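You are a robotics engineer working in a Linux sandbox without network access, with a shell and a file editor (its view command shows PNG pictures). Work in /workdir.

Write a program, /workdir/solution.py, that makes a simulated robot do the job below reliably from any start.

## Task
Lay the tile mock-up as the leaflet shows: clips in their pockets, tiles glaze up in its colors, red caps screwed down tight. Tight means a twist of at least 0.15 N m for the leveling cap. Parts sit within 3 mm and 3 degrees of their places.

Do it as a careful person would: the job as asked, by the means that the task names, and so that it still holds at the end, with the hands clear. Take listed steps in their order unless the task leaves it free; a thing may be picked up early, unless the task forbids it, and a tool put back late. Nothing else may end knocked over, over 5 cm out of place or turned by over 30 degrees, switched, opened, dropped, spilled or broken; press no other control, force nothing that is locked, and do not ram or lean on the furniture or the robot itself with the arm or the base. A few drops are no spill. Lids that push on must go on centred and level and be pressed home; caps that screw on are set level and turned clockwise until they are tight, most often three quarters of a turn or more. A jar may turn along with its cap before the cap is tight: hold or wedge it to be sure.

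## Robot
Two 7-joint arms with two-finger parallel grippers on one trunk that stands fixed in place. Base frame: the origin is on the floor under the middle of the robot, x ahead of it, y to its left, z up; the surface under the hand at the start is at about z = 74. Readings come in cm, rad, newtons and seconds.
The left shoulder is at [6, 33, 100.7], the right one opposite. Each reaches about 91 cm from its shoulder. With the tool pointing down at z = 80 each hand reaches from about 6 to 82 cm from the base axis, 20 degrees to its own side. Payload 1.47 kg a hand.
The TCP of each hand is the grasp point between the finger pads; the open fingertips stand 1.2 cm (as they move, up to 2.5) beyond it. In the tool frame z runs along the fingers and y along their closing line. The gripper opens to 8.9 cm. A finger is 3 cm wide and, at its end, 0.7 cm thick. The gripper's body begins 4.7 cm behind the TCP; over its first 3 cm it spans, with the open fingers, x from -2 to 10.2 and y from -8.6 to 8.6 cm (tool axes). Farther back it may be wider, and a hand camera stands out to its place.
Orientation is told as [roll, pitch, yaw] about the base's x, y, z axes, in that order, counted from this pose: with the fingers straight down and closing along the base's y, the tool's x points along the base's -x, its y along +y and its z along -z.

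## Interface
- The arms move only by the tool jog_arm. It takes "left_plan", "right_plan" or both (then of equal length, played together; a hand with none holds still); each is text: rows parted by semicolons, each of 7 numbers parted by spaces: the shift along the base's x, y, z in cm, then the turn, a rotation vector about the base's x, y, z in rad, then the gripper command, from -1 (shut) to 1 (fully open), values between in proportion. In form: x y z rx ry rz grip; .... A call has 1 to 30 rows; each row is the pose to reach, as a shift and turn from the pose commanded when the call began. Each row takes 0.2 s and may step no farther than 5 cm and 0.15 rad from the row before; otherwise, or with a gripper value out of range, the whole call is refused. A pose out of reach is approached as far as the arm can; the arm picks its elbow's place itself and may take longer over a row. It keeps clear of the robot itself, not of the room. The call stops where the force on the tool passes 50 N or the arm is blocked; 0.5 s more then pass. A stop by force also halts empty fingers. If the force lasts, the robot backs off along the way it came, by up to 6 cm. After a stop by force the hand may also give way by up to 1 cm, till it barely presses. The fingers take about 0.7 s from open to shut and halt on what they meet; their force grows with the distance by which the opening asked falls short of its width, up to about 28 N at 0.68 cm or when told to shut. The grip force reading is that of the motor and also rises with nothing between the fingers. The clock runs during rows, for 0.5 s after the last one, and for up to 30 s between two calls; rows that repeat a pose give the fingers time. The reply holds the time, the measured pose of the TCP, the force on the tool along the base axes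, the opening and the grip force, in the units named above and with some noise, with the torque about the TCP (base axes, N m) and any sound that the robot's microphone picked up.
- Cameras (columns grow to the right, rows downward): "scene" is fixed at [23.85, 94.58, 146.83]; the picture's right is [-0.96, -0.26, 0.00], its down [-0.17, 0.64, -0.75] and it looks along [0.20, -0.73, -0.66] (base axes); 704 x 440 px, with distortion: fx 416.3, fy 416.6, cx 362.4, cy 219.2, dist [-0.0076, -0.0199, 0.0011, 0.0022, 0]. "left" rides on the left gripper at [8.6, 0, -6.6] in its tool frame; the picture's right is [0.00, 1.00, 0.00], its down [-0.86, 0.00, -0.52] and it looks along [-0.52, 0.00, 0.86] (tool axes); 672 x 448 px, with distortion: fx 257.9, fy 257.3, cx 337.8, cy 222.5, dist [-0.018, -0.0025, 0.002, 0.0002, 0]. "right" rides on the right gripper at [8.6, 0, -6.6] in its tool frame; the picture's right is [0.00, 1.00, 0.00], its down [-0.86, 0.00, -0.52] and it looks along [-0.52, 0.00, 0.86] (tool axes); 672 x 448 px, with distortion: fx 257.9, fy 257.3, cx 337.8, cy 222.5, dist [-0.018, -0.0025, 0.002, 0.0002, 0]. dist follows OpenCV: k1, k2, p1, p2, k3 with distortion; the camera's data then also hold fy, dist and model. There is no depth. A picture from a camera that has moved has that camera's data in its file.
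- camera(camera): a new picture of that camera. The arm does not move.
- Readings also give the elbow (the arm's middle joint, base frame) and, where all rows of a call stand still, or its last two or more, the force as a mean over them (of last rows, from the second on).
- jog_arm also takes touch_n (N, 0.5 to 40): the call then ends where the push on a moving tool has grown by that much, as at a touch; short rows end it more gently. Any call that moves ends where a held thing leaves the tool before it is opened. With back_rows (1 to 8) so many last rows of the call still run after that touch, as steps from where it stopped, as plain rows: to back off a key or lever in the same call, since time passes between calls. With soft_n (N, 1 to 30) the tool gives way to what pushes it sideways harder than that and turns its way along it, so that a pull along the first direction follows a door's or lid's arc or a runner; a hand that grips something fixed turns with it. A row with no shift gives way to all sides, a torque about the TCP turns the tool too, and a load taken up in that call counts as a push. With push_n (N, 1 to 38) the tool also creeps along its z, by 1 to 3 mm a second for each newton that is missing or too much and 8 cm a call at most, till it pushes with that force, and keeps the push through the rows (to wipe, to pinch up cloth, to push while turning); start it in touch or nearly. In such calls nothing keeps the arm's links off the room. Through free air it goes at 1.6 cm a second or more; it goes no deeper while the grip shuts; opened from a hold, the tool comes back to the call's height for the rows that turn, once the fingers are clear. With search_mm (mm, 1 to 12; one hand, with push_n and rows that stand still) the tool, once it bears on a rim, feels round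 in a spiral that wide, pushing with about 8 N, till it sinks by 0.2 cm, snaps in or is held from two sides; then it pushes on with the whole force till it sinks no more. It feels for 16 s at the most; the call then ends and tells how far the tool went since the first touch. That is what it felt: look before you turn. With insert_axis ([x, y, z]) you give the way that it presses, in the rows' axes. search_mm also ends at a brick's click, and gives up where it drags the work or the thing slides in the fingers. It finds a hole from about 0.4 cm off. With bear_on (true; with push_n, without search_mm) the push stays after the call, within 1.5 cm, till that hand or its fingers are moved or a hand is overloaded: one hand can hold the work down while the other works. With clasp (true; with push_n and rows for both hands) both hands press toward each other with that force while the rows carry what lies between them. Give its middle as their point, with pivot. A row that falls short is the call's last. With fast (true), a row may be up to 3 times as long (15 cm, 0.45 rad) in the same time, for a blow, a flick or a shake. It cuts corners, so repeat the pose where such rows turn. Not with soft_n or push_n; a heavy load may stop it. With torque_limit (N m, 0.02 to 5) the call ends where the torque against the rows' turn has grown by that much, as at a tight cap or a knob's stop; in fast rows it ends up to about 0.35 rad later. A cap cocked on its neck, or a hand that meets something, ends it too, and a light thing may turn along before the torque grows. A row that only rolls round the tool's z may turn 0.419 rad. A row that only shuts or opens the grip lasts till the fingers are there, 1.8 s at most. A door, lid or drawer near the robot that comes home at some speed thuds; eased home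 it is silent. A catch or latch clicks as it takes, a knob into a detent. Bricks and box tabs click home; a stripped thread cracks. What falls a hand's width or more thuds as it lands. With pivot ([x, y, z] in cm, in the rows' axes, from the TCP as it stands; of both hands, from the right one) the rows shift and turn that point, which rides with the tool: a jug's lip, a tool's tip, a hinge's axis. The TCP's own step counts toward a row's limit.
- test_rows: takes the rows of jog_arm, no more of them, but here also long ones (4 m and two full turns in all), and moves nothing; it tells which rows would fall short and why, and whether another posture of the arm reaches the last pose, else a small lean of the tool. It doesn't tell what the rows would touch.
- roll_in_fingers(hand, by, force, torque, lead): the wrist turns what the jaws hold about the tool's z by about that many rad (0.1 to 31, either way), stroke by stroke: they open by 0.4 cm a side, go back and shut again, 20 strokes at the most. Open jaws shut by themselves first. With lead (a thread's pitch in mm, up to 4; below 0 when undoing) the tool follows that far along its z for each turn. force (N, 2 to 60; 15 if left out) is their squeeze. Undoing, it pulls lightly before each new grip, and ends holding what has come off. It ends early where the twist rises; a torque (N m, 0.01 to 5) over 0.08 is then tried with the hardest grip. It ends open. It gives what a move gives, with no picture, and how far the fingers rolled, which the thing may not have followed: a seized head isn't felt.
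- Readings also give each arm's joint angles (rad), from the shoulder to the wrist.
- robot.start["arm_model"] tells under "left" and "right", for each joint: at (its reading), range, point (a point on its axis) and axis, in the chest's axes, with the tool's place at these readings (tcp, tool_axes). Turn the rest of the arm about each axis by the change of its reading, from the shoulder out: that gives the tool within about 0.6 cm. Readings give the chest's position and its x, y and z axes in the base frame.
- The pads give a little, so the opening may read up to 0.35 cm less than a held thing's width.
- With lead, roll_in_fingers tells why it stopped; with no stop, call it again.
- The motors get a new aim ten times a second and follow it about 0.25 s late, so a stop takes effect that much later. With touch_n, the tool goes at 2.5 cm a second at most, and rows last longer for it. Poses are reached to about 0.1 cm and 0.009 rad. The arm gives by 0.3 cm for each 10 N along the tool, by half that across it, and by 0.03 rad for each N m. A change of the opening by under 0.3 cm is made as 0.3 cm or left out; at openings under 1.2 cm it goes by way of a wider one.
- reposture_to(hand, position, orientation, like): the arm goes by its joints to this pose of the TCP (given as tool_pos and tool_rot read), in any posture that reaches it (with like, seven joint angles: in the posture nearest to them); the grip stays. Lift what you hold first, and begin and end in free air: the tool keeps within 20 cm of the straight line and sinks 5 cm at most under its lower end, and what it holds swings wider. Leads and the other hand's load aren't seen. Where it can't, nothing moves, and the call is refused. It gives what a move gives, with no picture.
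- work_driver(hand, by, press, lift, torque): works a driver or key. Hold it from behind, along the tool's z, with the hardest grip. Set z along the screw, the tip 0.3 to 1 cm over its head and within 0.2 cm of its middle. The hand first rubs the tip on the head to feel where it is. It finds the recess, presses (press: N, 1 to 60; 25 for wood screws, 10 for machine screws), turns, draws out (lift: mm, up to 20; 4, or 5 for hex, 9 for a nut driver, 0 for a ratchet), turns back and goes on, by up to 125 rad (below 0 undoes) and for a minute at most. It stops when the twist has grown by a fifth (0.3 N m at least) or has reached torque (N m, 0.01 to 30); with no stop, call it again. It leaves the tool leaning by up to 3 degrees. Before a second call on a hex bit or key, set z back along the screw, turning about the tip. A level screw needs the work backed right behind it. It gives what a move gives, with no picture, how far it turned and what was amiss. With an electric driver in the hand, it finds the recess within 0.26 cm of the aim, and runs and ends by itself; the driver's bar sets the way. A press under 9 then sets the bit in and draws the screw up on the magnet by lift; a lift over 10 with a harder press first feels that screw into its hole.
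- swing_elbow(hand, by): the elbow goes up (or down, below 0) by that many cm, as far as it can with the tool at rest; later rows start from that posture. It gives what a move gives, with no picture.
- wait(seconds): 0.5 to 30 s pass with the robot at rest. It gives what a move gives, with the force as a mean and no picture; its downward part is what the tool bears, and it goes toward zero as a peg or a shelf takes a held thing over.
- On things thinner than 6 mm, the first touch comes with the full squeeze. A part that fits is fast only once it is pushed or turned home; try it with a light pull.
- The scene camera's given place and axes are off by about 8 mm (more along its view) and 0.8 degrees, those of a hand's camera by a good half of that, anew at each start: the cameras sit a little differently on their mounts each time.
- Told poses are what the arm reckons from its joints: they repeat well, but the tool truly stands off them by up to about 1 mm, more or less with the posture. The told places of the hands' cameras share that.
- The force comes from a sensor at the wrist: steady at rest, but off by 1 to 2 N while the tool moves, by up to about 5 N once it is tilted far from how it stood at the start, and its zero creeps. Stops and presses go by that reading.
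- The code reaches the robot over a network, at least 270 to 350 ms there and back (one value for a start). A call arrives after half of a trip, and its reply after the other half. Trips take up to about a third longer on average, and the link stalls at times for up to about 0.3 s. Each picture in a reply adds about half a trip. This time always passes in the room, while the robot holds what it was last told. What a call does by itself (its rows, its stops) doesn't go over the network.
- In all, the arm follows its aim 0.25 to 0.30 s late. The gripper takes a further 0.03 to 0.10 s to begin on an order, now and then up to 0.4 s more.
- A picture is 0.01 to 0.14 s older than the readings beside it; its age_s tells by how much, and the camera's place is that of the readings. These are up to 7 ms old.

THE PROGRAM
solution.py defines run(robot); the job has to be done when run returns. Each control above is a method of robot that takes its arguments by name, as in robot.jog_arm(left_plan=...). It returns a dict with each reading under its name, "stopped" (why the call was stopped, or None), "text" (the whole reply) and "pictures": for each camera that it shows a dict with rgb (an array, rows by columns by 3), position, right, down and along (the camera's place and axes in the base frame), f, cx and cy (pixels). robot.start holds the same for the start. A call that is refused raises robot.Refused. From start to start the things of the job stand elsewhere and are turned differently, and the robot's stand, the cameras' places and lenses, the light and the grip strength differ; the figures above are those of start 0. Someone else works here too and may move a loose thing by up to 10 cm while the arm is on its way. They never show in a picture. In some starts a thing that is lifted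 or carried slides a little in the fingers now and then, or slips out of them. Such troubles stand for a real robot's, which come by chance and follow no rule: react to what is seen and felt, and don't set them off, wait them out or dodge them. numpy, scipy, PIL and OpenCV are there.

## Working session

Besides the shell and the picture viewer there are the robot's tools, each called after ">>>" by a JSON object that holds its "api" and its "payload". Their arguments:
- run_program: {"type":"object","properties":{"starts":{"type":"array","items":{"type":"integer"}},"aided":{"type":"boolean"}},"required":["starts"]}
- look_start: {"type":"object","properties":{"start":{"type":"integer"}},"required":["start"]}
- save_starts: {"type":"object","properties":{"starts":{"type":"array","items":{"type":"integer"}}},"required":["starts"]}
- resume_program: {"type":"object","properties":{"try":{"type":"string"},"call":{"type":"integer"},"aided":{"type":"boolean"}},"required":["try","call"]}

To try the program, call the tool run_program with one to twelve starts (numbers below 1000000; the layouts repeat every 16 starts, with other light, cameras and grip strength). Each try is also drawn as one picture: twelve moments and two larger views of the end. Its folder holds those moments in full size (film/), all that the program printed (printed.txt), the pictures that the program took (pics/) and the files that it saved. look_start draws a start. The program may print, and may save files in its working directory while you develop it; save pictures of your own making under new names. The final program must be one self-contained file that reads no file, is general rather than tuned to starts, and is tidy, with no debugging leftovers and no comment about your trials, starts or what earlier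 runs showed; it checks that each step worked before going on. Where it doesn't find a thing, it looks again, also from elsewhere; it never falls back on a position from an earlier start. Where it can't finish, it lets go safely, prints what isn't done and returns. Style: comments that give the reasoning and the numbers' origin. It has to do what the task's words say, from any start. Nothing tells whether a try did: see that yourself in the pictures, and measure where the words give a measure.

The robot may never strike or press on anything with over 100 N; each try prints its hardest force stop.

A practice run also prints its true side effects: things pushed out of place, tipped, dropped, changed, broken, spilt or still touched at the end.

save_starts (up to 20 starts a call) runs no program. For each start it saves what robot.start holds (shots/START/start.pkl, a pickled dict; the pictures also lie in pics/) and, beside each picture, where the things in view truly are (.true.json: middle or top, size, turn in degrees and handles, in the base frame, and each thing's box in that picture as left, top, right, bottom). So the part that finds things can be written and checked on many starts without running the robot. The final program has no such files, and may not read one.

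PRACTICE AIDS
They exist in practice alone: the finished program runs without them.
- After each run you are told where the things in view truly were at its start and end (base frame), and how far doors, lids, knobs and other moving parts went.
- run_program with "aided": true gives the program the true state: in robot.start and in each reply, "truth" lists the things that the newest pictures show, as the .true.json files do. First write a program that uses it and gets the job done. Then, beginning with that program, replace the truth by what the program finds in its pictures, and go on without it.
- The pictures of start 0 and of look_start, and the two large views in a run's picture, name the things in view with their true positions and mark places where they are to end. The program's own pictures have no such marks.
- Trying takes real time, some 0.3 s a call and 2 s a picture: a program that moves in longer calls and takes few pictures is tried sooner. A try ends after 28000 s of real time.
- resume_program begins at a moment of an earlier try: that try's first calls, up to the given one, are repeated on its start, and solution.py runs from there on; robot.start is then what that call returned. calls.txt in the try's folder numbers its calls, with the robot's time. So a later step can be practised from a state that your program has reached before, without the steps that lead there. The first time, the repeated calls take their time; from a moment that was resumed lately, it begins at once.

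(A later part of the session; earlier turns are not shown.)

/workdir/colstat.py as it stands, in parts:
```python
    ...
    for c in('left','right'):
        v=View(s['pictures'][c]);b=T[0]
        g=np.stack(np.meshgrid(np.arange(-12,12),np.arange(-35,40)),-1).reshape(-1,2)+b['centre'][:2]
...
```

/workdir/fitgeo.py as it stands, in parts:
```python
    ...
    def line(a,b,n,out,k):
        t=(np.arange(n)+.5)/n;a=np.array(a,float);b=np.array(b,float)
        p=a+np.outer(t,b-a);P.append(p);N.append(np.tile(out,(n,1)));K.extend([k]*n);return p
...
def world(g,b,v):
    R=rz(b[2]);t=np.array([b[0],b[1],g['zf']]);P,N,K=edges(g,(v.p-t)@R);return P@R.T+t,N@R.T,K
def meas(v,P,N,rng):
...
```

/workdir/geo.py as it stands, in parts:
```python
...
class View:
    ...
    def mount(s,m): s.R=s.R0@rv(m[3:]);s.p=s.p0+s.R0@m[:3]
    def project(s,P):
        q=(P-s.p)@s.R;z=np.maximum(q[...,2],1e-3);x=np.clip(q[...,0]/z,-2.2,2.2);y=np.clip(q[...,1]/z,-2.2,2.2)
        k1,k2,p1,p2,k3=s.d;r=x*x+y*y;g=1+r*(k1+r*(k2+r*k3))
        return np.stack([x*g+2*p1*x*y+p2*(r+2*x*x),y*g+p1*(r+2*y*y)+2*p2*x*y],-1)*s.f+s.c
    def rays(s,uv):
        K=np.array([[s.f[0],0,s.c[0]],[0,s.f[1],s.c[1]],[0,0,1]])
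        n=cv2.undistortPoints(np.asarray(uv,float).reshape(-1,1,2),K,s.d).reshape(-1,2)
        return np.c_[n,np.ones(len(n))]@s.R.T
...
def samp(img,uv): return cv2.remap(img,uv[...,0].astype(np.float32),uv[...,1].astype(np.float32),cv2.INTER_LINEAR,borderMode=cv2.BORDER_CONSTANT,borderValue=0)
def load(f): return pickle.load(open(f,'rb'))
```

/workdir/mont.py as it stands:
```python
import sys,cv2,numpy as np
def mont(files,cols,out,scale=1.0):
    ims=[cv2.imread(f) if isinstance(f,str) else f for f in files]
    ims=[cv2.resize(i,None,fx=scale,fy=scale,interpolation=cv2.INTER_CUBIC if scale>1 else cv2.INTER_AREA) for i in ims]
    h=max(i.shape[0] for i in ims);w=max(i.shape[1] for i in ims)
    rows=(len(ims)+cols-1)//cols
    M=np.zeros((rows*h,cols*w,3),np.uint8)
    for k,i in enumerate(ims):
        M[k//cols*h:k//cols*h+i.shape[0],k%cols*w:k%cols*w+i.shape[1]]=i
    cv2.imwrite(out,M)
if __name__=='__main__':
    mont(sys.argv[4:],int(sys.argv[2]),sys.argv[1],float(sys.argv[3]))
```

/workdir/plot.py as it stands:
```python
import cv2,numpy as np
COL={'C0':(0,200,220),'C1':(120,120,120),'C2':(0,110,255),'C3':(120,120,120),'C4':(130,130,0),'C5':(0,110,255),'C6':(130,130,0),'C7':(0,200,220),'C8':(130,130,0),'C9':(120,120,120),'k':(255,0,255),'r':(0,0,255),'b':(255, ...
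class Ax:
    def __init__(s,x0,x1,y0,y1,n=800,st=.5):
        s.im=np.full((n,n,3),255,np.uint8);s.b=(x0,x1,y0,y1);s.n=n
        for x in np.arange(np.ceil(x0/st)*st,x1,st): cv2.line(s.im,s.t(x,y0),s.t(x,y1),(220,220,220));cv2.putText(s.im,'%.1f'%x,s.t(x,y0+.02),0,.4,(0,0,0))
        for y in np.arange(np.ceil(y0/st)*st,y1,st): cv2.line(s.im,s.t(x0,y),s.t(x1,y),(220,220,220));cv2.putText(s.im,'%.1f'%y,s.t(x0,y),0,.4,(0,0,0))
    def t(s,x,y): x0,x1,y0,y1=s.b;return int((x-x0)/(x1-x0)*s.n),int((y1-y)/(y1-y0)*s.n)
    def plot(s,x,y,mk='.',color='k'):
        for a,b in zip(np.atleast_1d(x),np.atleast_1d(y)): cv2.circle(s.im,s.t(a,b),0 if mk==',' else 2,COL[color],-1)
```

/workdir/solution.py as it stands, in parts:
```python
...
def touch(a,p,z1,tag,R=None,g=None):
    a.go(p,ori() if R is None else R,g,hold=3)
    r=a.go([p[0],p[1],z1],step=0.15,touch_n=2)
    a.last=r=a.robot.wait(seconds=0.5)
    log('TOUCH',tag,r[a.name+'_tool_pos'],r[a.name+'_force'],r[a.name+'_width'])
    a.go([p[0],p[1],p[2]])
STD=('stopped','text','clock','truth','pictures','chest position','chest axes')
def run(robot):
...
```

View /workdir/v/a.png

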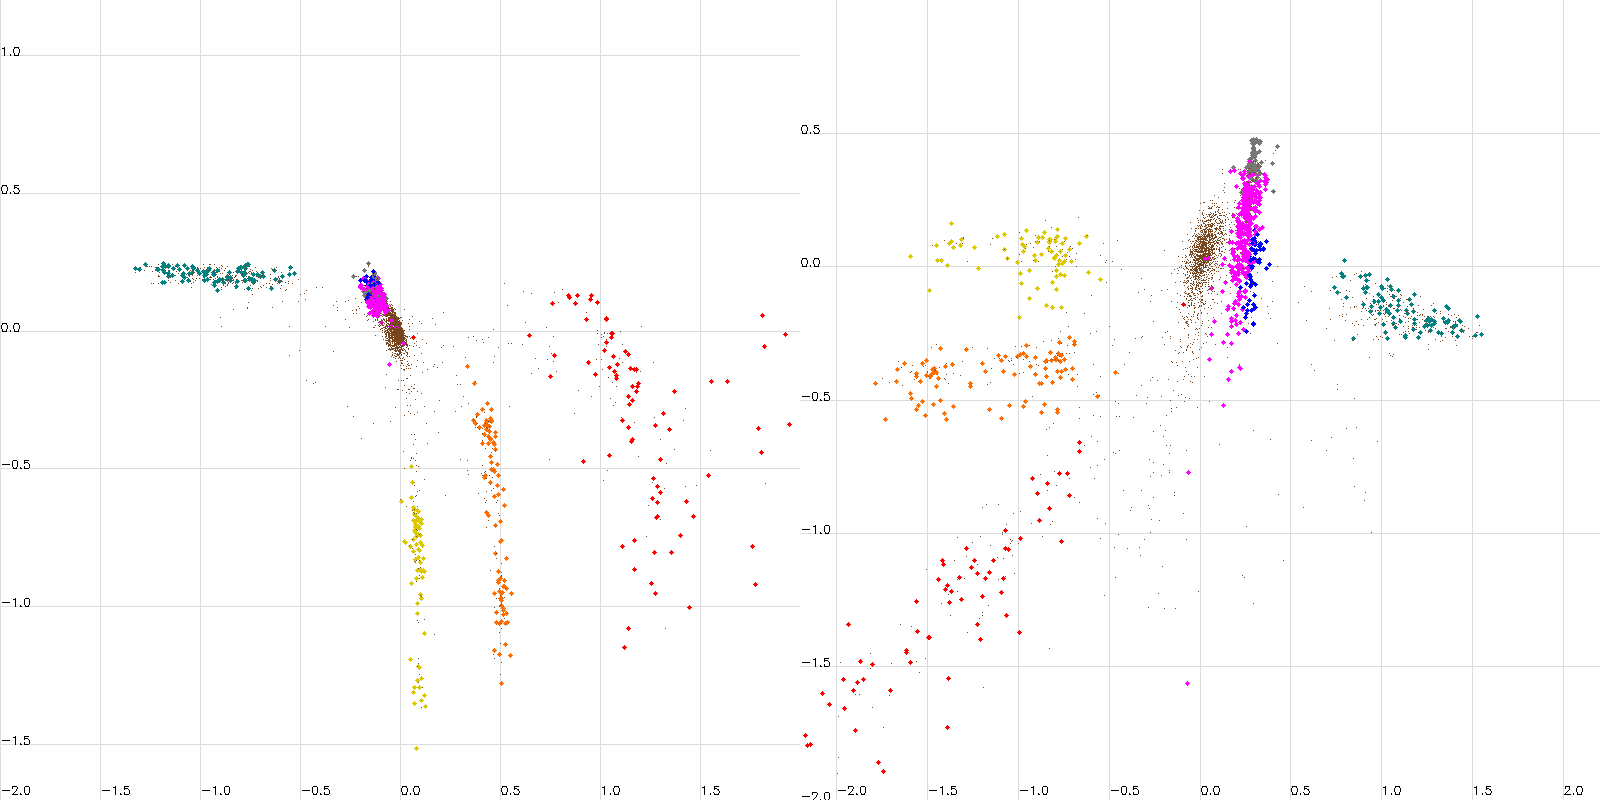

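View /workdir/v/b.png

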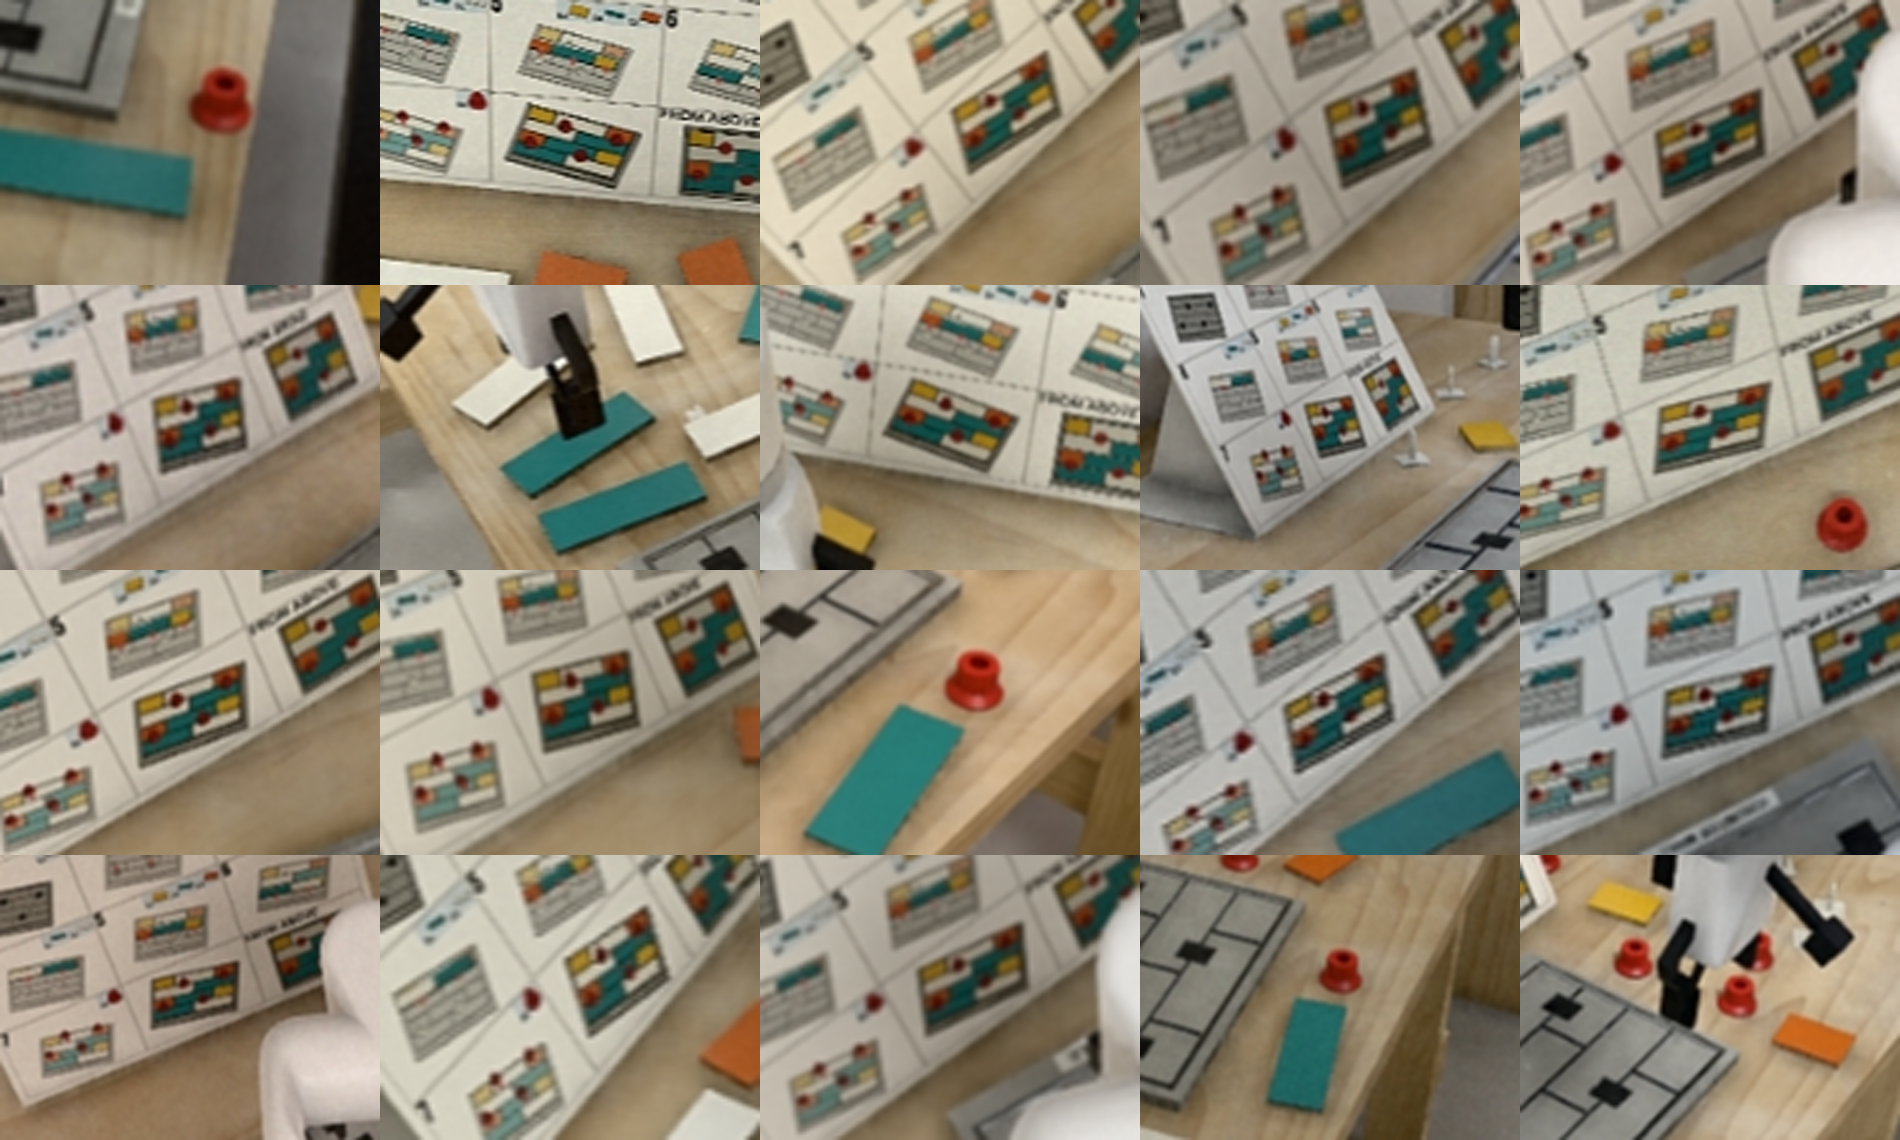

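```bash
cd /workdir
cat > meas2.py <<'E'
from geo import *
import fitgeo as F
from mont import mont
g,B,m=load('g.pkl');g['zf']=75.34
def tri(obs):
    A=0;b=0
    for v,uv in obs:
        r=v.rays([uv])[0];r/=np.linalg.norm(r);M=np.eye(3)-np.outer(r,r);A=A+M;b=b+M@v.p
    return np.linalg.solve(A,b)
L=[View(load(f'runs/004_start0/leaf{i}.pkl'),m) for i in range(5)]
def px(x,y): return [671-((x+.5)/1.5-.5),447-((y+.5)/1.5-.5)]
BL=tri([(L[1],px(328,543)),(L[2],px(1117-1008,539)),(L[3],px(309,1081-672)),(L[4],px(1075-1008,1081-672))])
BR=tri([(L[1],px(984,617)),(L[2],px(1738-1008,631)),(L[4],px(1768-1008,1149-672))])
TL=tri([(L[1],px(368,141)),(L[2],px(1169-1008,142))])
print(BL,BR,TL,np.linalg.norm(BR-BL),np.linalg.norm(TL-BL));e1=(BR-BL)/np.linalg.norm(BR-BL);e2=TL-BL;e2-=e1*(e2@e1);e2/=np.linalg.norm(e2);print(e1,e2,np.degrees(np.arccos(e2[2])))
a,b=np.meshgrid(np.arange(-2,40,.04),np.arange(32,-2,-.04));P=BL+a[...,None]*e1+b[...,None]*e2
im=samp(L[1].rgb,L[1].project(P))[...,::-1].copy();im2=samp(L[4].rgb,L[4].project(P))[...,::-1].copy();im[500:]=im2[500:]
for k in range(0,40,2):
    cv2.putText(im,str(k),(int((k+2)/.04),845),0,.4,(255,0,0));cv2.line(im,(int((k+2)/.04),810),(int((k+2)/.04),850),(255,0,0))
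    cv2.putText(im,str(k),(0,int((32-k)/.04)),0,.4,(255,0,0));cv2.line(im,(0,int((32-k)/.04)),(40,int((32-k)/.04)),(255,0,0))
cv2.imwrite('v/a.png',im)
# right camera
s=load('shots/0/start.pkl');V=[View(load(f'runs/004_start0/{n}.pkl')) for n in('clip0','clip1','cap0')]+[View(s['pictures']['right'])]
mr=np.zeros(6)
for rng in(16,10,6,4,3,2):
    for v in V:v.mount(mr)
    M=[F.meas(v,*F.world(g,B[0],v)[:2],rng) for v in V]
    def res(x):
        o=[]
        for v,(q,n,ok) in zip(V,M): v.mount(x);o.append(((v.project(F.world(g,B[0],v)[0])-q)*n).sum(1)[ok])
        return np.concatenate(o+[x[:3]*2,x[3:]*50])
    r=least_squares(res,mr,loss='cauchy',f_scale=max(.5,rng/5));mr=r.x
print(mr,np.median(abs(r.fun)));pickle.dump(mr,open('mr.pkl','wb'))
for v in V:v.mount(mr)
ims=[]
def crop(v,P,r=55,s=5):
    c=np.round(v.project(np.array(P))).astype(int);im=cv2.getRectSubPix(v.rgb[...,::-1].copy(),(2*r+1,2*r+1),(float(c[0]),float(c[1])))
    print(c-r);return cv2.resize(im,None,fx=s,fy=s,interpolation=cv2.INTER_CUBIC)
mont([crop(V[0],[42,-19,76]),crop(V[1],[42,-19,76]),crop(V[2],[46.9,-30.1,76])],3,'v/b.png')
E
python3 meas2.py
```

```text
[70.78437017 27.87108951 74.48446206] [ 64.75710096 -13.66728295  74.37823157] [ 85.30735417  25.60959954 100.44363834] 41.97351122932419 29.83136326266306
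[-0.14359697 -0.98963301 -0.00253089] [ 0.4872564  -0.07292698  0.87020851] 29.51712076675934
[ 0.11401712 -0.52453709  0.25342722 -0.0055106   0.00627593 -0.00319549] 0.1890165787091372
[279 209]
[279 208]
[-22 163]
```

View /workdir/v/a.png

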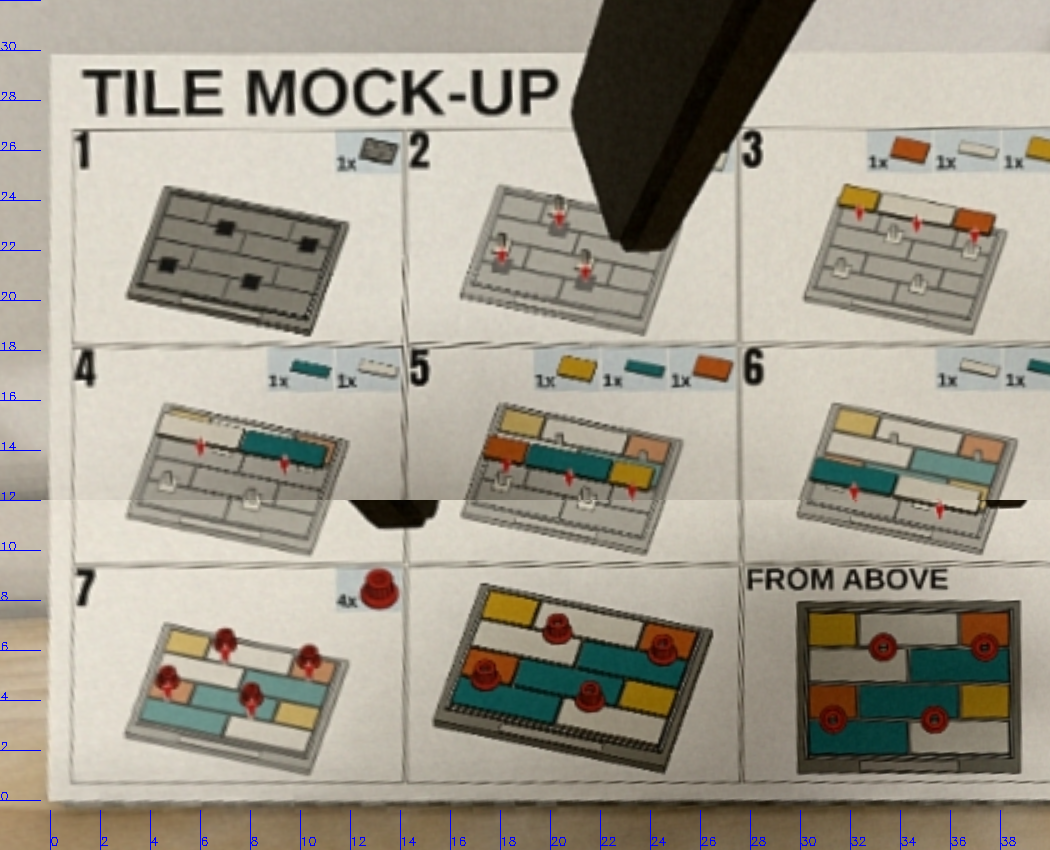

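View /workdir/v/b.png

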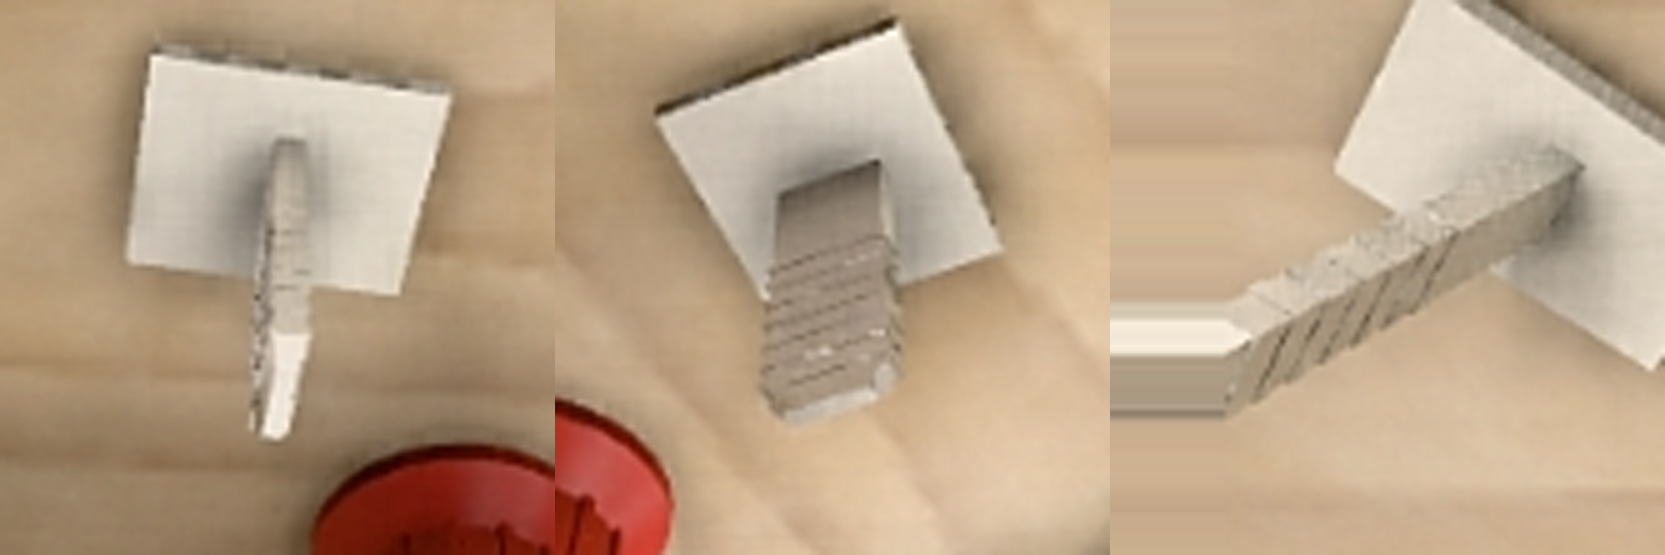

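```bash
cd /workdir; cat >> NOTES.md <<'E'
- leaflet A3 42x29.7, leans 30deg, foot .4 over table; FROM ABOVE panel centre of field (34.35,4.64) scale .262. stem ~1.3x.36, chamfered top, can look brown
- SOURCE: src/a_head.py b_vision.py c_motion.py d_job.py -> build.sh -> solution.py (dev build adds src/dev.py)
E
mkdir -p src; cat > src/a_head.py <<'E'
"""Lay the tile mock-up as its leaflet shows: clips, four rows of tiles, caps.

Lengths are in cm, angles in rad, forces in N, and places in the base frame unless said
otherwise. The file runs from the things' shapes over seeing and moving to the job itself.
"""
import math
from collections import namedtuple
from itertools import product

import cv2
import numpy as np
from scipy.spatial.transform import Rotation

# --------------------------------------------------------------------------------------
# Geometry
# --------------------------------------------------------------------------------------

UP = np.array([0.0, 0.0, 1.0])


def turn(vector):
    """Rotation matrix of a rotation vector."""
    return cv2.Rodrigues(np.asarray(vector, float))[0]


def turn_vector(matrix):
    return Rotation.from_matrix(matrix).as_rotvec()


def wrap(angle, period=2 * math.pi):
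    return (angle + period / 2) % period - period / 2


def ramp(value, zero, one):
    """Rises from 0 at value == zero to 1 at value == one."""
    return np.clip((value - zero) / (one - zero), 0, 1)


def norm(vector):
    return np.linalg.norm(vector, axis=-1)


class Pose:
    """A frame: its axes (the columns of R) and its origin t."""

    def __init__(self, t=(0, 0, 0), R=np.eye(3)):
        self.t, self.R = np.array(t, float), R

    @staticmethod
    def level(x, y, z, yaw=0.0):
        return Pose((x, y, z), turn(yaw * UP))

    def __call__(self, points):
        return np.asarray(points) @ self.R.T + self.t

    def local(self, points):
        return (np.asarray(points) - self.t) @ self.R

    def __mul__(self, other):
        return Pose(self(other.t), self.R @ other.R)

    def inverse(self):
        return Pose(-self.t @ self.R, self.R.T)

    def shifted(self, shift):
        return Pose(self.t + shift, self.R)

    def nudged(self, step):
        """Shifted by step[:3] and turned by step[3:], both in the frame's own axes."""
        return self * Pose(step[:3], turn(step[3:]))

    @property
    def yaw(self):
        """Read off the y axis, which stays level when a part or the tool leans."""
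        return math.atan2(-self.R[0, 1], self.R[1, 1])

    @property
    def tilt(self):
        return math.acos(min(1.0, self.R[2, 2]))


def box(half_x, half_y, bottom, top):
    return np.array(list(product((-half_x, half_x), (-half_y, half_y), (bottom, top))))


def circle(radius, z, count=24):
    angle = np.arange(count) * 2 * math.pi / count
    return np.c_[radius * np.cos(angle), radius * np.sin(angle), np.full(count, z)]


# --------------------------------------------------------------------------------------
# The things of the job. Their sizes were measured with the hand cameras and by touch.
# --------------------------------------------------------------------------------------

TABLE_GUESS = 74.0                  # as the task tells it; the fingers then feel it out

# The board's frame lies on the floor of its cells, in the middle of the tile field, with
# x to the right and y away from the label.
BOARD_FLOOR = 1.4                   # floor over the table
BOARD_X, BOARD_FRONT, BOARD_BACK = 17.0, -13.7, 12.5
LABEL_X, LABEL_FRONT, LABEL_BACK = 7.5, -13.4, -11.8
RIB_HEIGHT, RIB_HALF = 0.4, 0.167   # ridges in the 0.5 cm joints, triangular in section
POCKET_HALF, POCKET_DEPTH = (1.55, 1.75), 0.3
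POCKETS = ((-3.9, 5.5), (11.6, 5.5), (-11.6, -5.5), (3.9, -5.5))
RIBS = ([((-15.3, y), (15.3, y)) for y in (-5.5, 0.0, 5.5)]
        + [((x, y - 2.6), (x, y + 2.6)) for y in (8.25, -2.75) for x in (-7.75, 7.75)]
        + [((0.0, y - 2.6), (0.0, y + 2.6)) for y in (2.75, -8.25)])

# The leaflet's steps 3 to 6: one row each, from the back of the board to its label. The
# half tiles of a row come first, while the fingers still have room at their ends.
ROWS = ((("yellow", -11.625, 8.25), ("orange", 11.625, 8.25), ("white", 0.0, 8.25)),
        (("white", -7.75, 2.75), ("teal", 7.75, 2.75)),
        (("orange", -11.625, -2.75), ("yellow", 11.625, -2.75), ("teal", 0.0, -2.75)),
        (("teal", -7.75, -8.25), ("white", 7.75, -8.25)))

# A part's frame lies in the middle of its underside, with x along a tile or a clip's stem.
TILE_HEIGHT, TILE_HALF_WIDTH = 1.0, 2.5
TILE_HALF_LENGTH = {"white": 7.5, "teal": 7.5, "orange": 3.625, "yellow": 3.625}
GLAZE_DEPTH = 0.35                  # how far the colour runs down a tile's sides
PLATE_HALF, PLATE_HEIGHT = (1.5, 1.7), 0.3
STEM_HALF, CLIP_HEIGHT = (0.65, 0.18), 3.9
CAP_FLANGE, CAP_BODY, CAP_BORE, CAP_HEIGHT = 2.0, 1.5, 0.7, 2.7
STOCK = {"clip": 4, "white": 3, "teal": 3, "orange": 2, "yellow": 2, "cap": 4}

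# Each shape is a list of convex pieces, given by their corners.
SHAPES = {kind: [box(half, TILE_HALF_WIDTH, 0, TILE_HEIGHT)]
          for kind, half in TILE_HALF_LENGTH.items()}
SHAPES["clip"] = [box(*PLATE_HALF, 0, PLATE_HEIGHT), box(*STEM_HALF, 0, CLIP_HEIGHT)]
SHAPES["cap"] = [np.r_[circle(CAP_FLANGE, 0), circle(CAP_FLANGE, 0.25), circle(CAP_BODY, 0.7)],
                 np.r_[circle(CAP_BODY, 0), circle(CAP_BODY, CAP_HEIGHT)]]

# The leaflet is an A3 sheet on a stand. Its frame lies on the table under the middle of
# its lower edge, with x pointing to the back.
SHEET_WIDTH, SHEET_HEIGHT, SHEET_LEAN = 42.0, 29.7, math.radians(30)
SHEET = Pose((0, 0, 0.4), turn((0, SHEET_LEAN, 0)))


class Part:
    def __init__(self, kind, pose, score=1.0, distance=0.0):
        self.kind, self.pose = kind, pose
        self.score, self.distance = score, distance     # how well, from how far it was seen

    def pieces(self):
        return [self.pose(piece) for piece in SHAPES[self.kind]]


def finger_length(opening):
    """How far the fingertips stand beyond the TCP.

    The fingers swing on 5.5 cm links, which gives the 1.2 cm (open) to 2.5 cm of the data.
    """
    return 2.5 - 5.5 + math.sqrt(5.5 ** 2 - (opening / 2 - 0.9) ** 2)


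def finger_pieces(opening):
    """Both fingers and their links in the tool's frame, as the hand's camera sees them."""
    tip, half = finger_length(opening), opening / 2
    pad = [(half, tip), (half + 0.8, tip), (half, tip - 4.2), (half + 1.5, tip - 4.2)]
    link = [(half, tip - 4.0), (half + 1.6, tip - 3.6), (half + 3.3, tip - 5.5),
            (half + 3.3, -6.0), (half - 1.0, -6.0)]
    return [np.array([(x, side * y, z) for y, z in outline for x in (-1.55, 1.55)])
            for outline in (pad, link) for side in (-1, 1)]


E
cat > src/b_vision.py <<'E'
# --------------------------------------------------------------------------------------
# Pictures
# --------------------------------------------------------------------------------------

# Mixes of red, green and blue in which a thing is brighter than what lies round it.
CONTRAST = {"grey": (0.33, 0.34, 0.33), "white": (0, 0.2, 0.8), "clip": (0, 0.2, 0.8),
            "teal": (-1, 0.5, 0.5), "orange": (1, -1, 0), "yellow": (0.3, 0.7, -1),
            "cap": (0.7, -1.4, 0.4), "board": (-1.4, 0, 1.6)}


def sample(image, pixels):
    """The image's values at an array of pixel places; 0 outside it."""
    shape = pixels.shape[:-1]
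    grid = np.float32(pixels).reshape(shape[0], -1, 2)
    return cv2.remap(image, grid, None, cv2.INTER_LINEAR).reshape(shape + image.shape[2:])


def fill_hull(mask, pixels, value=1):
    hull = cv2.convexHull(np.int32(np.round(pixels * 8)))
    cv2.fillConvexPoly(mask, hull, value, shift=3)


def grown(mask, pixels):
    kernel = cv2.getStructuringElement(cv2.MORPH_ELLIPSE, (2 * pixels + 1, 2 * pixels + 1))
    return cv2.dilate(mask, kernel)


class Camera:
    """What has been learnt about one camera in this start."""

    def __init__(self):
        self.mount = np.zeros(6)    # how it sits off its told pose, as for Pose.nudged
        self.calibrated = False
        self.wood = None            # the table's tint in its pictures


class View:
    """One picture and the camera's model. tool and opening belong to a hand's camera."""

    def __init__(self, picture, camera, tool=None, opening=None):
        self.camera, self.tool, self.opening = camera, tool, opening
        axes = np.array([picture[name] for name in ("right", "down", "along")], float)
        self.told = Pose(picture["position"], axes.T)
        self.pose = self.told.nudged(camera.mount)
        self.focal = np.array([picture["f"], picture.get("fy", picture["f"])])
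        self.centre = np.array([picture["cx"], picture["cy"]])
        self.dist = np.array(picture.get("dist", np.zeros(5)), float)
        self.rgb = cv2.GaussianBlur(np.float32(picture["rgb"]), (0, 0), 0.6)
        self.channels = {}

    def project(self, points):
        local = self.pose.local(points)
        # The lens's polynomial folds back far outside the picture, so rays are held in.
        flat = local[..., :2] / np.maximum(local[..., 2:], 1e-3)
        flat /= np.maximum(1, norm(flat) / 2.4)[..., None]
        x, y = flat[..., 0], flat[..., 1]
        k1, k2, p1, p2, k3 = self.dist
        r2 = x * x + y * y
        radial = 1 + r2 * (k1 + r2 * (k2 + r2 * k3))
        bent = np.stack([x * radial + 2 * p1 * x * y + p2 * (r2 + 2 * x * x),
                         y * radial + 2 * p2 * x * y + p1 * (r2 + 2 * y * y)], -1)
        return bent * self.focal + self.centre

    def channel(self, name):
        if name not in self.channels:
            self.channels[name] = self.rgb @ np.float32(CONTRAST[name])
        return self.channels[name]

    def clear(self, pieces=()):
        """1 where neither the fingers nor the given convex pieces are in the picture."""
        mask = np.zeros(self.rgb.shape[:2], np.uint8)
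        if self.tool is not None:
            for piece in finger_pieces(self.opening):
                fill_hull(mask, self.project(self.tool(piece)))
            # A mount that is still unknown, some 0.6 cm off, moves the fingers by 18 px.
            mask = grown(mask, 1 if self.camera.calibrated else 18)
        for piece in pieces:
            if self.pose.local(piece)[:, 2].max() > 0:
                fill_hull(mask, self.project(piece))
        mask[[0, -1]] = mask[:, [0, -1]] = 1
        return np.float32(1 - grown(mask, 1))


class Plan:
    """A view laid flat onto the level plane at height z: rows run along y, columns along x."""

    def __init__(self, view, low, high, z, step, pieces=()):
        self.view, self.low, self.z, self.step = view, np.array(low, float), z, step
        x, y = np.meshgrid(*(np.arange(a, b, step) for a, b in zip(low, high)))
        self.points = np.dstack([x, y, np.full_like(x, z)])
        pixels = view.project(self.points)
        self.rgb = sample(view.rgb, pixels)
        self.seen = np.float32(sample(view.clear(pieces), pixels) > 0.99)

    def cells(self, points):
        """Where points off the plane appear on it, in columns and rows."""
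        eye = self.view.pose.t
        scale = (eye[2] - self.z) / np.maximum(eye[2] - points[:, 2:], 0.5)
        return ((eye + (points - eye) * scale)[:, :2] - self.low) / self.step


def tint(rgb):
    """Log ratios red to green and blue to green, which hardly change with the light's level."""
    log = np.log(rgb + 4)
    return log[..., [0, 2]] - log[..., 1:2]


# --------------------------------------------------------------------------------------
# Fitting a known shape to the edges in a picture
# --------------------------------------------------------------------------------------

# Points on a thing's edges, the edges' directions, and the ways to their brighter side.
Edges = namedtuple("Edges", "points along bright channel")
# share: the part of the edge points in view that the picture bears out; spread: the
# standard error of each of the pose's six numbers.
Fit = namedtuple("Fit", "pose share count spread")


def straight_edge(start, end, bright, channel, spacing=0.5):
    start, end = np.array(start, float), np.array(end, float)
    count = max(2, round(norm(end - start) / spacing))
    points = start + np.outer((np.arange(count) + 0.5) / count, end - start)
    return Edges(points, np.tile((end - start) / norm(end - start), (count, 1)),
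                 np.tile(np.array(bright, float), (count, 1)), np.full(count, channel, "U8"))


def rectangle_edges(half_x, half_y, z, channel, spacing=0.5, hole=False):
    """The four sides, each with its outward direction. The rounded corners are left out."""
    for outward in np.array([(1, 0, 0), (0, 1, 0), (-1, 0, 0), (0, -1, 0)], float):
        middle = outward * (half_x, half_y, 0) + z * UP
        half = np.cross(UP, outward) * (half_x - 0.25, half_y - 0.25, 0)
        bright = outward if hole else -outward
        yield straight_edge(middle - half, middle + half, bright, channel, spacing), outward


def round_edge(radius, z, channel, hole=False):
    points = circle(radius, z, 40)
    outward = points * (1, 1, 0) / radius
    return Edges(points, np.cross(UP, outward), outward if hole else -outward,
                 np.full(len(points), channel, "U8"))


def joined(edges):
    return Edges(*map(np.concatenate, zip(*edges)))


def some(edges, keep):
    return Edges(*(field[keep] for field in edges))


def placed(edges, pose):
    return Edges(pose(edges.points), edges.along @ pose.R.T, edges.bright @ pose.R.T,
                 edges.channel)


def behind(points, eye, piece, margin=0.12):
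    """Which points have a convex piece, which stands over them, between them and the eye."""
    def flat(p):
        return np.float32((p - eye)[:, :2] / np.maximum(eye[2] - p[:, 2:], 0.5))
    hull = cv2.convexHull(flat(piece))
    return np.array([cv2.pointPolygonTest(hull, tuple(map(float, p)), True) > -margin / eye[2]
                     for p in flat(points)], bool)


def part_edges(kind, eye):
    """The edges of a part that show clearly from the eye; all in the part's frame."""
    if kind == "clip":
        # The stem takes on the colour of what it stands on, so only the plate is used.
        plate = joined(side for side, _ in rectangle_edges(*PLATE_HALF, PLATE_HEIGHT, kind, 0.2))
        return some(plate, ~behind(plate.points, eye, SHAPES[kind][1]))
    if kind == "cap":
        foot, top = round_edge(CAP_FLANGE, 0, kind), round_edge(CAP_BODY, CAP_HEIGHT, kind)
        near = ((foot.points - eye) * foot.bright).sum(1) > 0
        foot.points[~near, 2] = 0.25
        return joined([some(foot, ~behind(foot.points, eye, SHAPES[kind][1])),
                       some(top, ((top.points - eye) * top.bright).sum(1) < 0),
                       round_edge(CAP_BORE, CAP_HEIGHT, kind, hole=True)])
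    sides = []
    for side, outward in rectangle_edges(TILE_HALF_LENGTH[kind], TILE_HALF_WIDTH, TILE_HEIGHT,
                                         kind, 0.3):
        # Where a side faces the eye, colour ends with the glaze, but white with the light.
        if kind != "white" and (eye - side.points[0]) @ outward > 0:
            side.points[:, 2] -= GLAZE_DEPTH
        sides.append(side)
    return joined(sides)


def board_edges(eye):
    """The ribs, pockets, label and outline as seen from the eye; all in the board's frame."""
    edges = []
    for (start, end), side in product(RIBS, (-1, 1)):
        across = side * np.cross(UP, np.r_[np.subtract(end, start), 0])
        across /= norm(across)
        rib = straight_edge((*start, 0), (*end, 0), across, "grey", 0.8)
        # A rib's outline is its foot, or its ridge where that covers the foot.
        ridge = (rib.points - eye) @ across * RIB_HEIGHT / (eye[2] - RIB_HEIGHT) > RIB_HALF
        rib.points[ridge, 2] = RIB_HEIGHT
        rib.points[~ridge] += RIB_HALF * across
        gaps = np.abs(rib.points[:, None, :2] - POCKETS).max(2).min(1) < 2.1
        edges.append(some(rib, ~gaps))
    for x, y in POCKETS:
        for side, _ in rectangle_edges(*POCKET_HALF, 0, "grey", 0.4, hole=True):
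            edges.append(placed(some(side, abs(side.points[:, 1]) > 0.6), Pose((x, y, 0))))
    label = Pose((0, (LABEL_FRONT + LABEL_BACK) / 2, 0))
    for side, _ in rectangle_edges(LABEL_X, (LABEL_BACK - LABEL_FRONT) / 2, 0, "grey"):
        edges.append(placed(side, label))
    outline = Pose((0, (BOARD_FRONT + BOARD_BACK) / 2, 0))
    for side, outward in rectangle_edges(BOARD_X, (BOARD_BACK - BOARD_FRONT) / 2, 0, "board", 1):
        side = placed(side, outline)
        if (eye - side.points[0]) @ outward < 0:
            edges.append(side)
    return joined(edges)


def trace(view, edges, clear, reach):
    """Looks across each expected edge point, reach px to either side, for the real edge.

    Returns the places found, the directions looked along, which points are in view and at
    which of them an edge was found.
    """
    pixels = view.project(edges.points)
    along = view.project(edges.points + 0.02 * edges.along) - pixels
    along /= norm(along)[:, None] + 1e-9
    across = along[:, ::-1] * (-1, 1)
    bright = view.project(edges.points + 0.02 * edges.bright) - pixels
    across *= np.sign((bright * across).sum(1))[:, None]
    offsets = np.arange(-reach - 1, reach + 1.01, 0.25)
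    line = pixels[:, None] + across[:, None] * offsets[:, None]
    free = sample(clear, line) > 0.99
    middle = len(offsets) // 2
    in_view = free[:, middle - 4:middle + 5].all(1)
    profile = np.zeros(free.shape, np.float32)
    for name in np.unique(edges.channel):
        rows = edges.channel == name
        profile[rows] = sum(sample(view.channel(name), line[rows] + k * along[rows, None])
                            for k in (-1, 0, 1)) / 3
    slope = (profile[:, 4:] - profile[:, :-4]) * (free[:, 4:] & free[:, :-4])
    offsets = offsets[2:-2]
    peak = (slope * np.exp(-0.5 * (offsets / reach) ** 2))[:, 1:-1].argmax(1) + 1
    rows = np.arange(len(peak))
    for _ in range(2):      # the weighting shifts a peak a little, so climb to the true one
        peak = np.clip(peak + np.argmax([slope[rows, peak + k] for k in (-1, 0, 1)], 0) - 1,
                       1, len(offsets) - 2)
    before, top, after = (slope[rows, peak + k] for k in (-1, 0, 1))
    fine = np.clip(0.5 * (before - after) / np.minimum(before - 2 * top + after, -1e-6), -1, 1)
    # 4 grey levels a pixel is well over the grain and the wood's own figure.
    found = in_view & (top > 4) & (top >= np.maximum(before, after))
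    return pixels + across * (offsets[peak] + 0.25 * fine)[:, None], across, in_view, found


def solve(misfit, x, spread, scale):
    """Robust least squares of a misfit in pixels, with x held near 0 by a prior spread.

    Entries with a spread of 0 stay as they are. Returns x and its standard errors.
    """
    x, free = np.array(x, float), np.flatnonzero(spread)
    prior = np.diag(np.asarray(spread, float)[free] ** -2.0)
    first = misfit(x)
    jacobian = np.stack([(misfit(x + 1e-4 * step) - first) / 1e-4
                         for step in np.eye(len(x))[free]], 1)
    for _ in range(4):
        residual = misfit(x)
        # Neighbouring points share their errors, so each counts as good to 1 px only.
        weighted = jacobian.T / (1 + (residual / scale) ** 2) ** 2
        covariance = np.linalg.inv(weighted @ jacobian + prior)
        x[free] -= covariance @ (weighted @ residual + prior @ x[free])
    errors = np.zeros(len(x))
    errors[free] = np.sqrt(np.diag(covariance))
    return x, errors


def fit_edges(view, guess, edges_from, spread, clear, reaches=(6, 3, 2)):
    """Moves a pose, within a prior spread in its own axes, till its edges match the view."""
    x = np.zeros(6)
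    for reach in reaches:
        pose = guess.nudged(x)
        edges = edges_from(pose.local(view.pose.t))
        pixels, across, in_view, found = trace(view, placed(edges, pose), clear, reach)
        if found.sum() < 8:
            return Fit(guess, 0.0, 0, np.ones(6))
        points, pixels, across = edges.points[found], pixels[found], across[found]

        def misfit(step):
            return ((view.project(guess.nudged(step)(points)) - pixels) * across).sum(1)

        x, errors = solve(misfit, x, spread, max(0.8, reach / 2))
    count = int((abs(misfit(x)) < 1.0).sum())
    return Fit(guess.nudged(x), count / in_view.sum(), count, errors)


LYING = (0.5, 0.5, 0, 0, 0, 0.2)    # prior spread of a part that lies flat at a known height


def fit_part(view, part, spread=LYING, others=(), reaches=(6, 3, 2)):
    spread = np.array(spread, float)
    if part.kind == "cap":
        spread[5] = 0               # it is round
    return fit_edges(view, part.pose, lambda eye: part_edges(part.kind, eye), spread,
                     view.clear(others), reaches)


def fit_board(view, guess, spread, laid=(), others=(), reaches=(6, 3, 2)):
    """laid are the parts that sit on the board, with their poses in its frame."""
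    pieces = [guess(piece) for part in laid for piece in part.pieces()]
    return fit_edges(view, guess, board_edges, spread, view.clear([*pieces, *others]), reaches)


def calibrate(views, board, height_spread):
    """Finds a hand camera's mount and the board's pose from several views of the bare board.

    Each view's own fit gives the camera's pose over the board. Views that are turned
    against each other then part the mount's error from the board's place. Each view may
    also be off by the arm's own error. Returns the board's pose, or None.
    """
    camera = views[0].camera
    traced = []
    for view in views:
        fit = fit_board(view, board, (1, 1, 1, 0.02, 0.02, 0.03), reaches=(20, 12, 6, 3, 2))
        if fit.share > 0.6 and fit.count > 80:
            edges = board_edges(fit.pose.local(view.pose.t))
            pixels, across, _, found = trace(view, placed(edges, fit.pose), view.clear(), 2)
            traced.append((view, edges.points[found], pixels[found], across[found]))
    if len(traced) < len(views) - 1:
        return None

    def misfit(x):
        parts = []
        for (view, points, pixels, across), slip in zip(traced, x[12:].reshape(-1, 3)):
            view.pose = view.told.shifted(slip).nudged(x[:6])
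            parts.append(((view.project(board.nudged(x[6:12])(points)) - pixels) * across).sum(1))
        return np.concatenate(parts)

    spread = np.r_[0.5, 0.5, 1, [0.01] * 3, 2, 2, height_spread, 0, 0, 0.05,
                   [0.04] * 3 * len(traced)]
    x = np.zeros(len(spread))
    for scale in (30, 5, 1):
        x, _ = solve(misfit, x, spread, scale)
    # Had the board been moved between the views, no mount would suit them all.
    agreed = np.median(abs(misfit(x))) < 0.45 and abs(x[12:]).max() < 0.15
    if agreed:
        camera.mount, camera.calibrated = x[:6], True
    for view in views:
        view.pose = view.told.nudged(camera.mount)
    return board.nudged(x[6:12]) if agreed else None


# --------------------------------------------------------------------------------------
# Searching a picture for the board, the leaflet and the parts
# --------------------------------------------------------------------------------------

WORKSPACE = ((12.0, -72.0), (102.0, 82.0))      # what the arms can get at, and some more


def correlate(image, kernel):
    return cv2.filter2D(image, -1, kernel, borderType=cv2.BORDER_CONSTANT)


def search_board(view, floor, laid=(), others=()):
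    """Matches a drawing of the board, in every turn, to the view. Returns (score, pose)."""
    step, size = 0.4, 113
    plan = Plan(view, *WORKSPACE, floor, step, others)

    def lines(grey, seen):
        log = np.log(grey + 10) * seen
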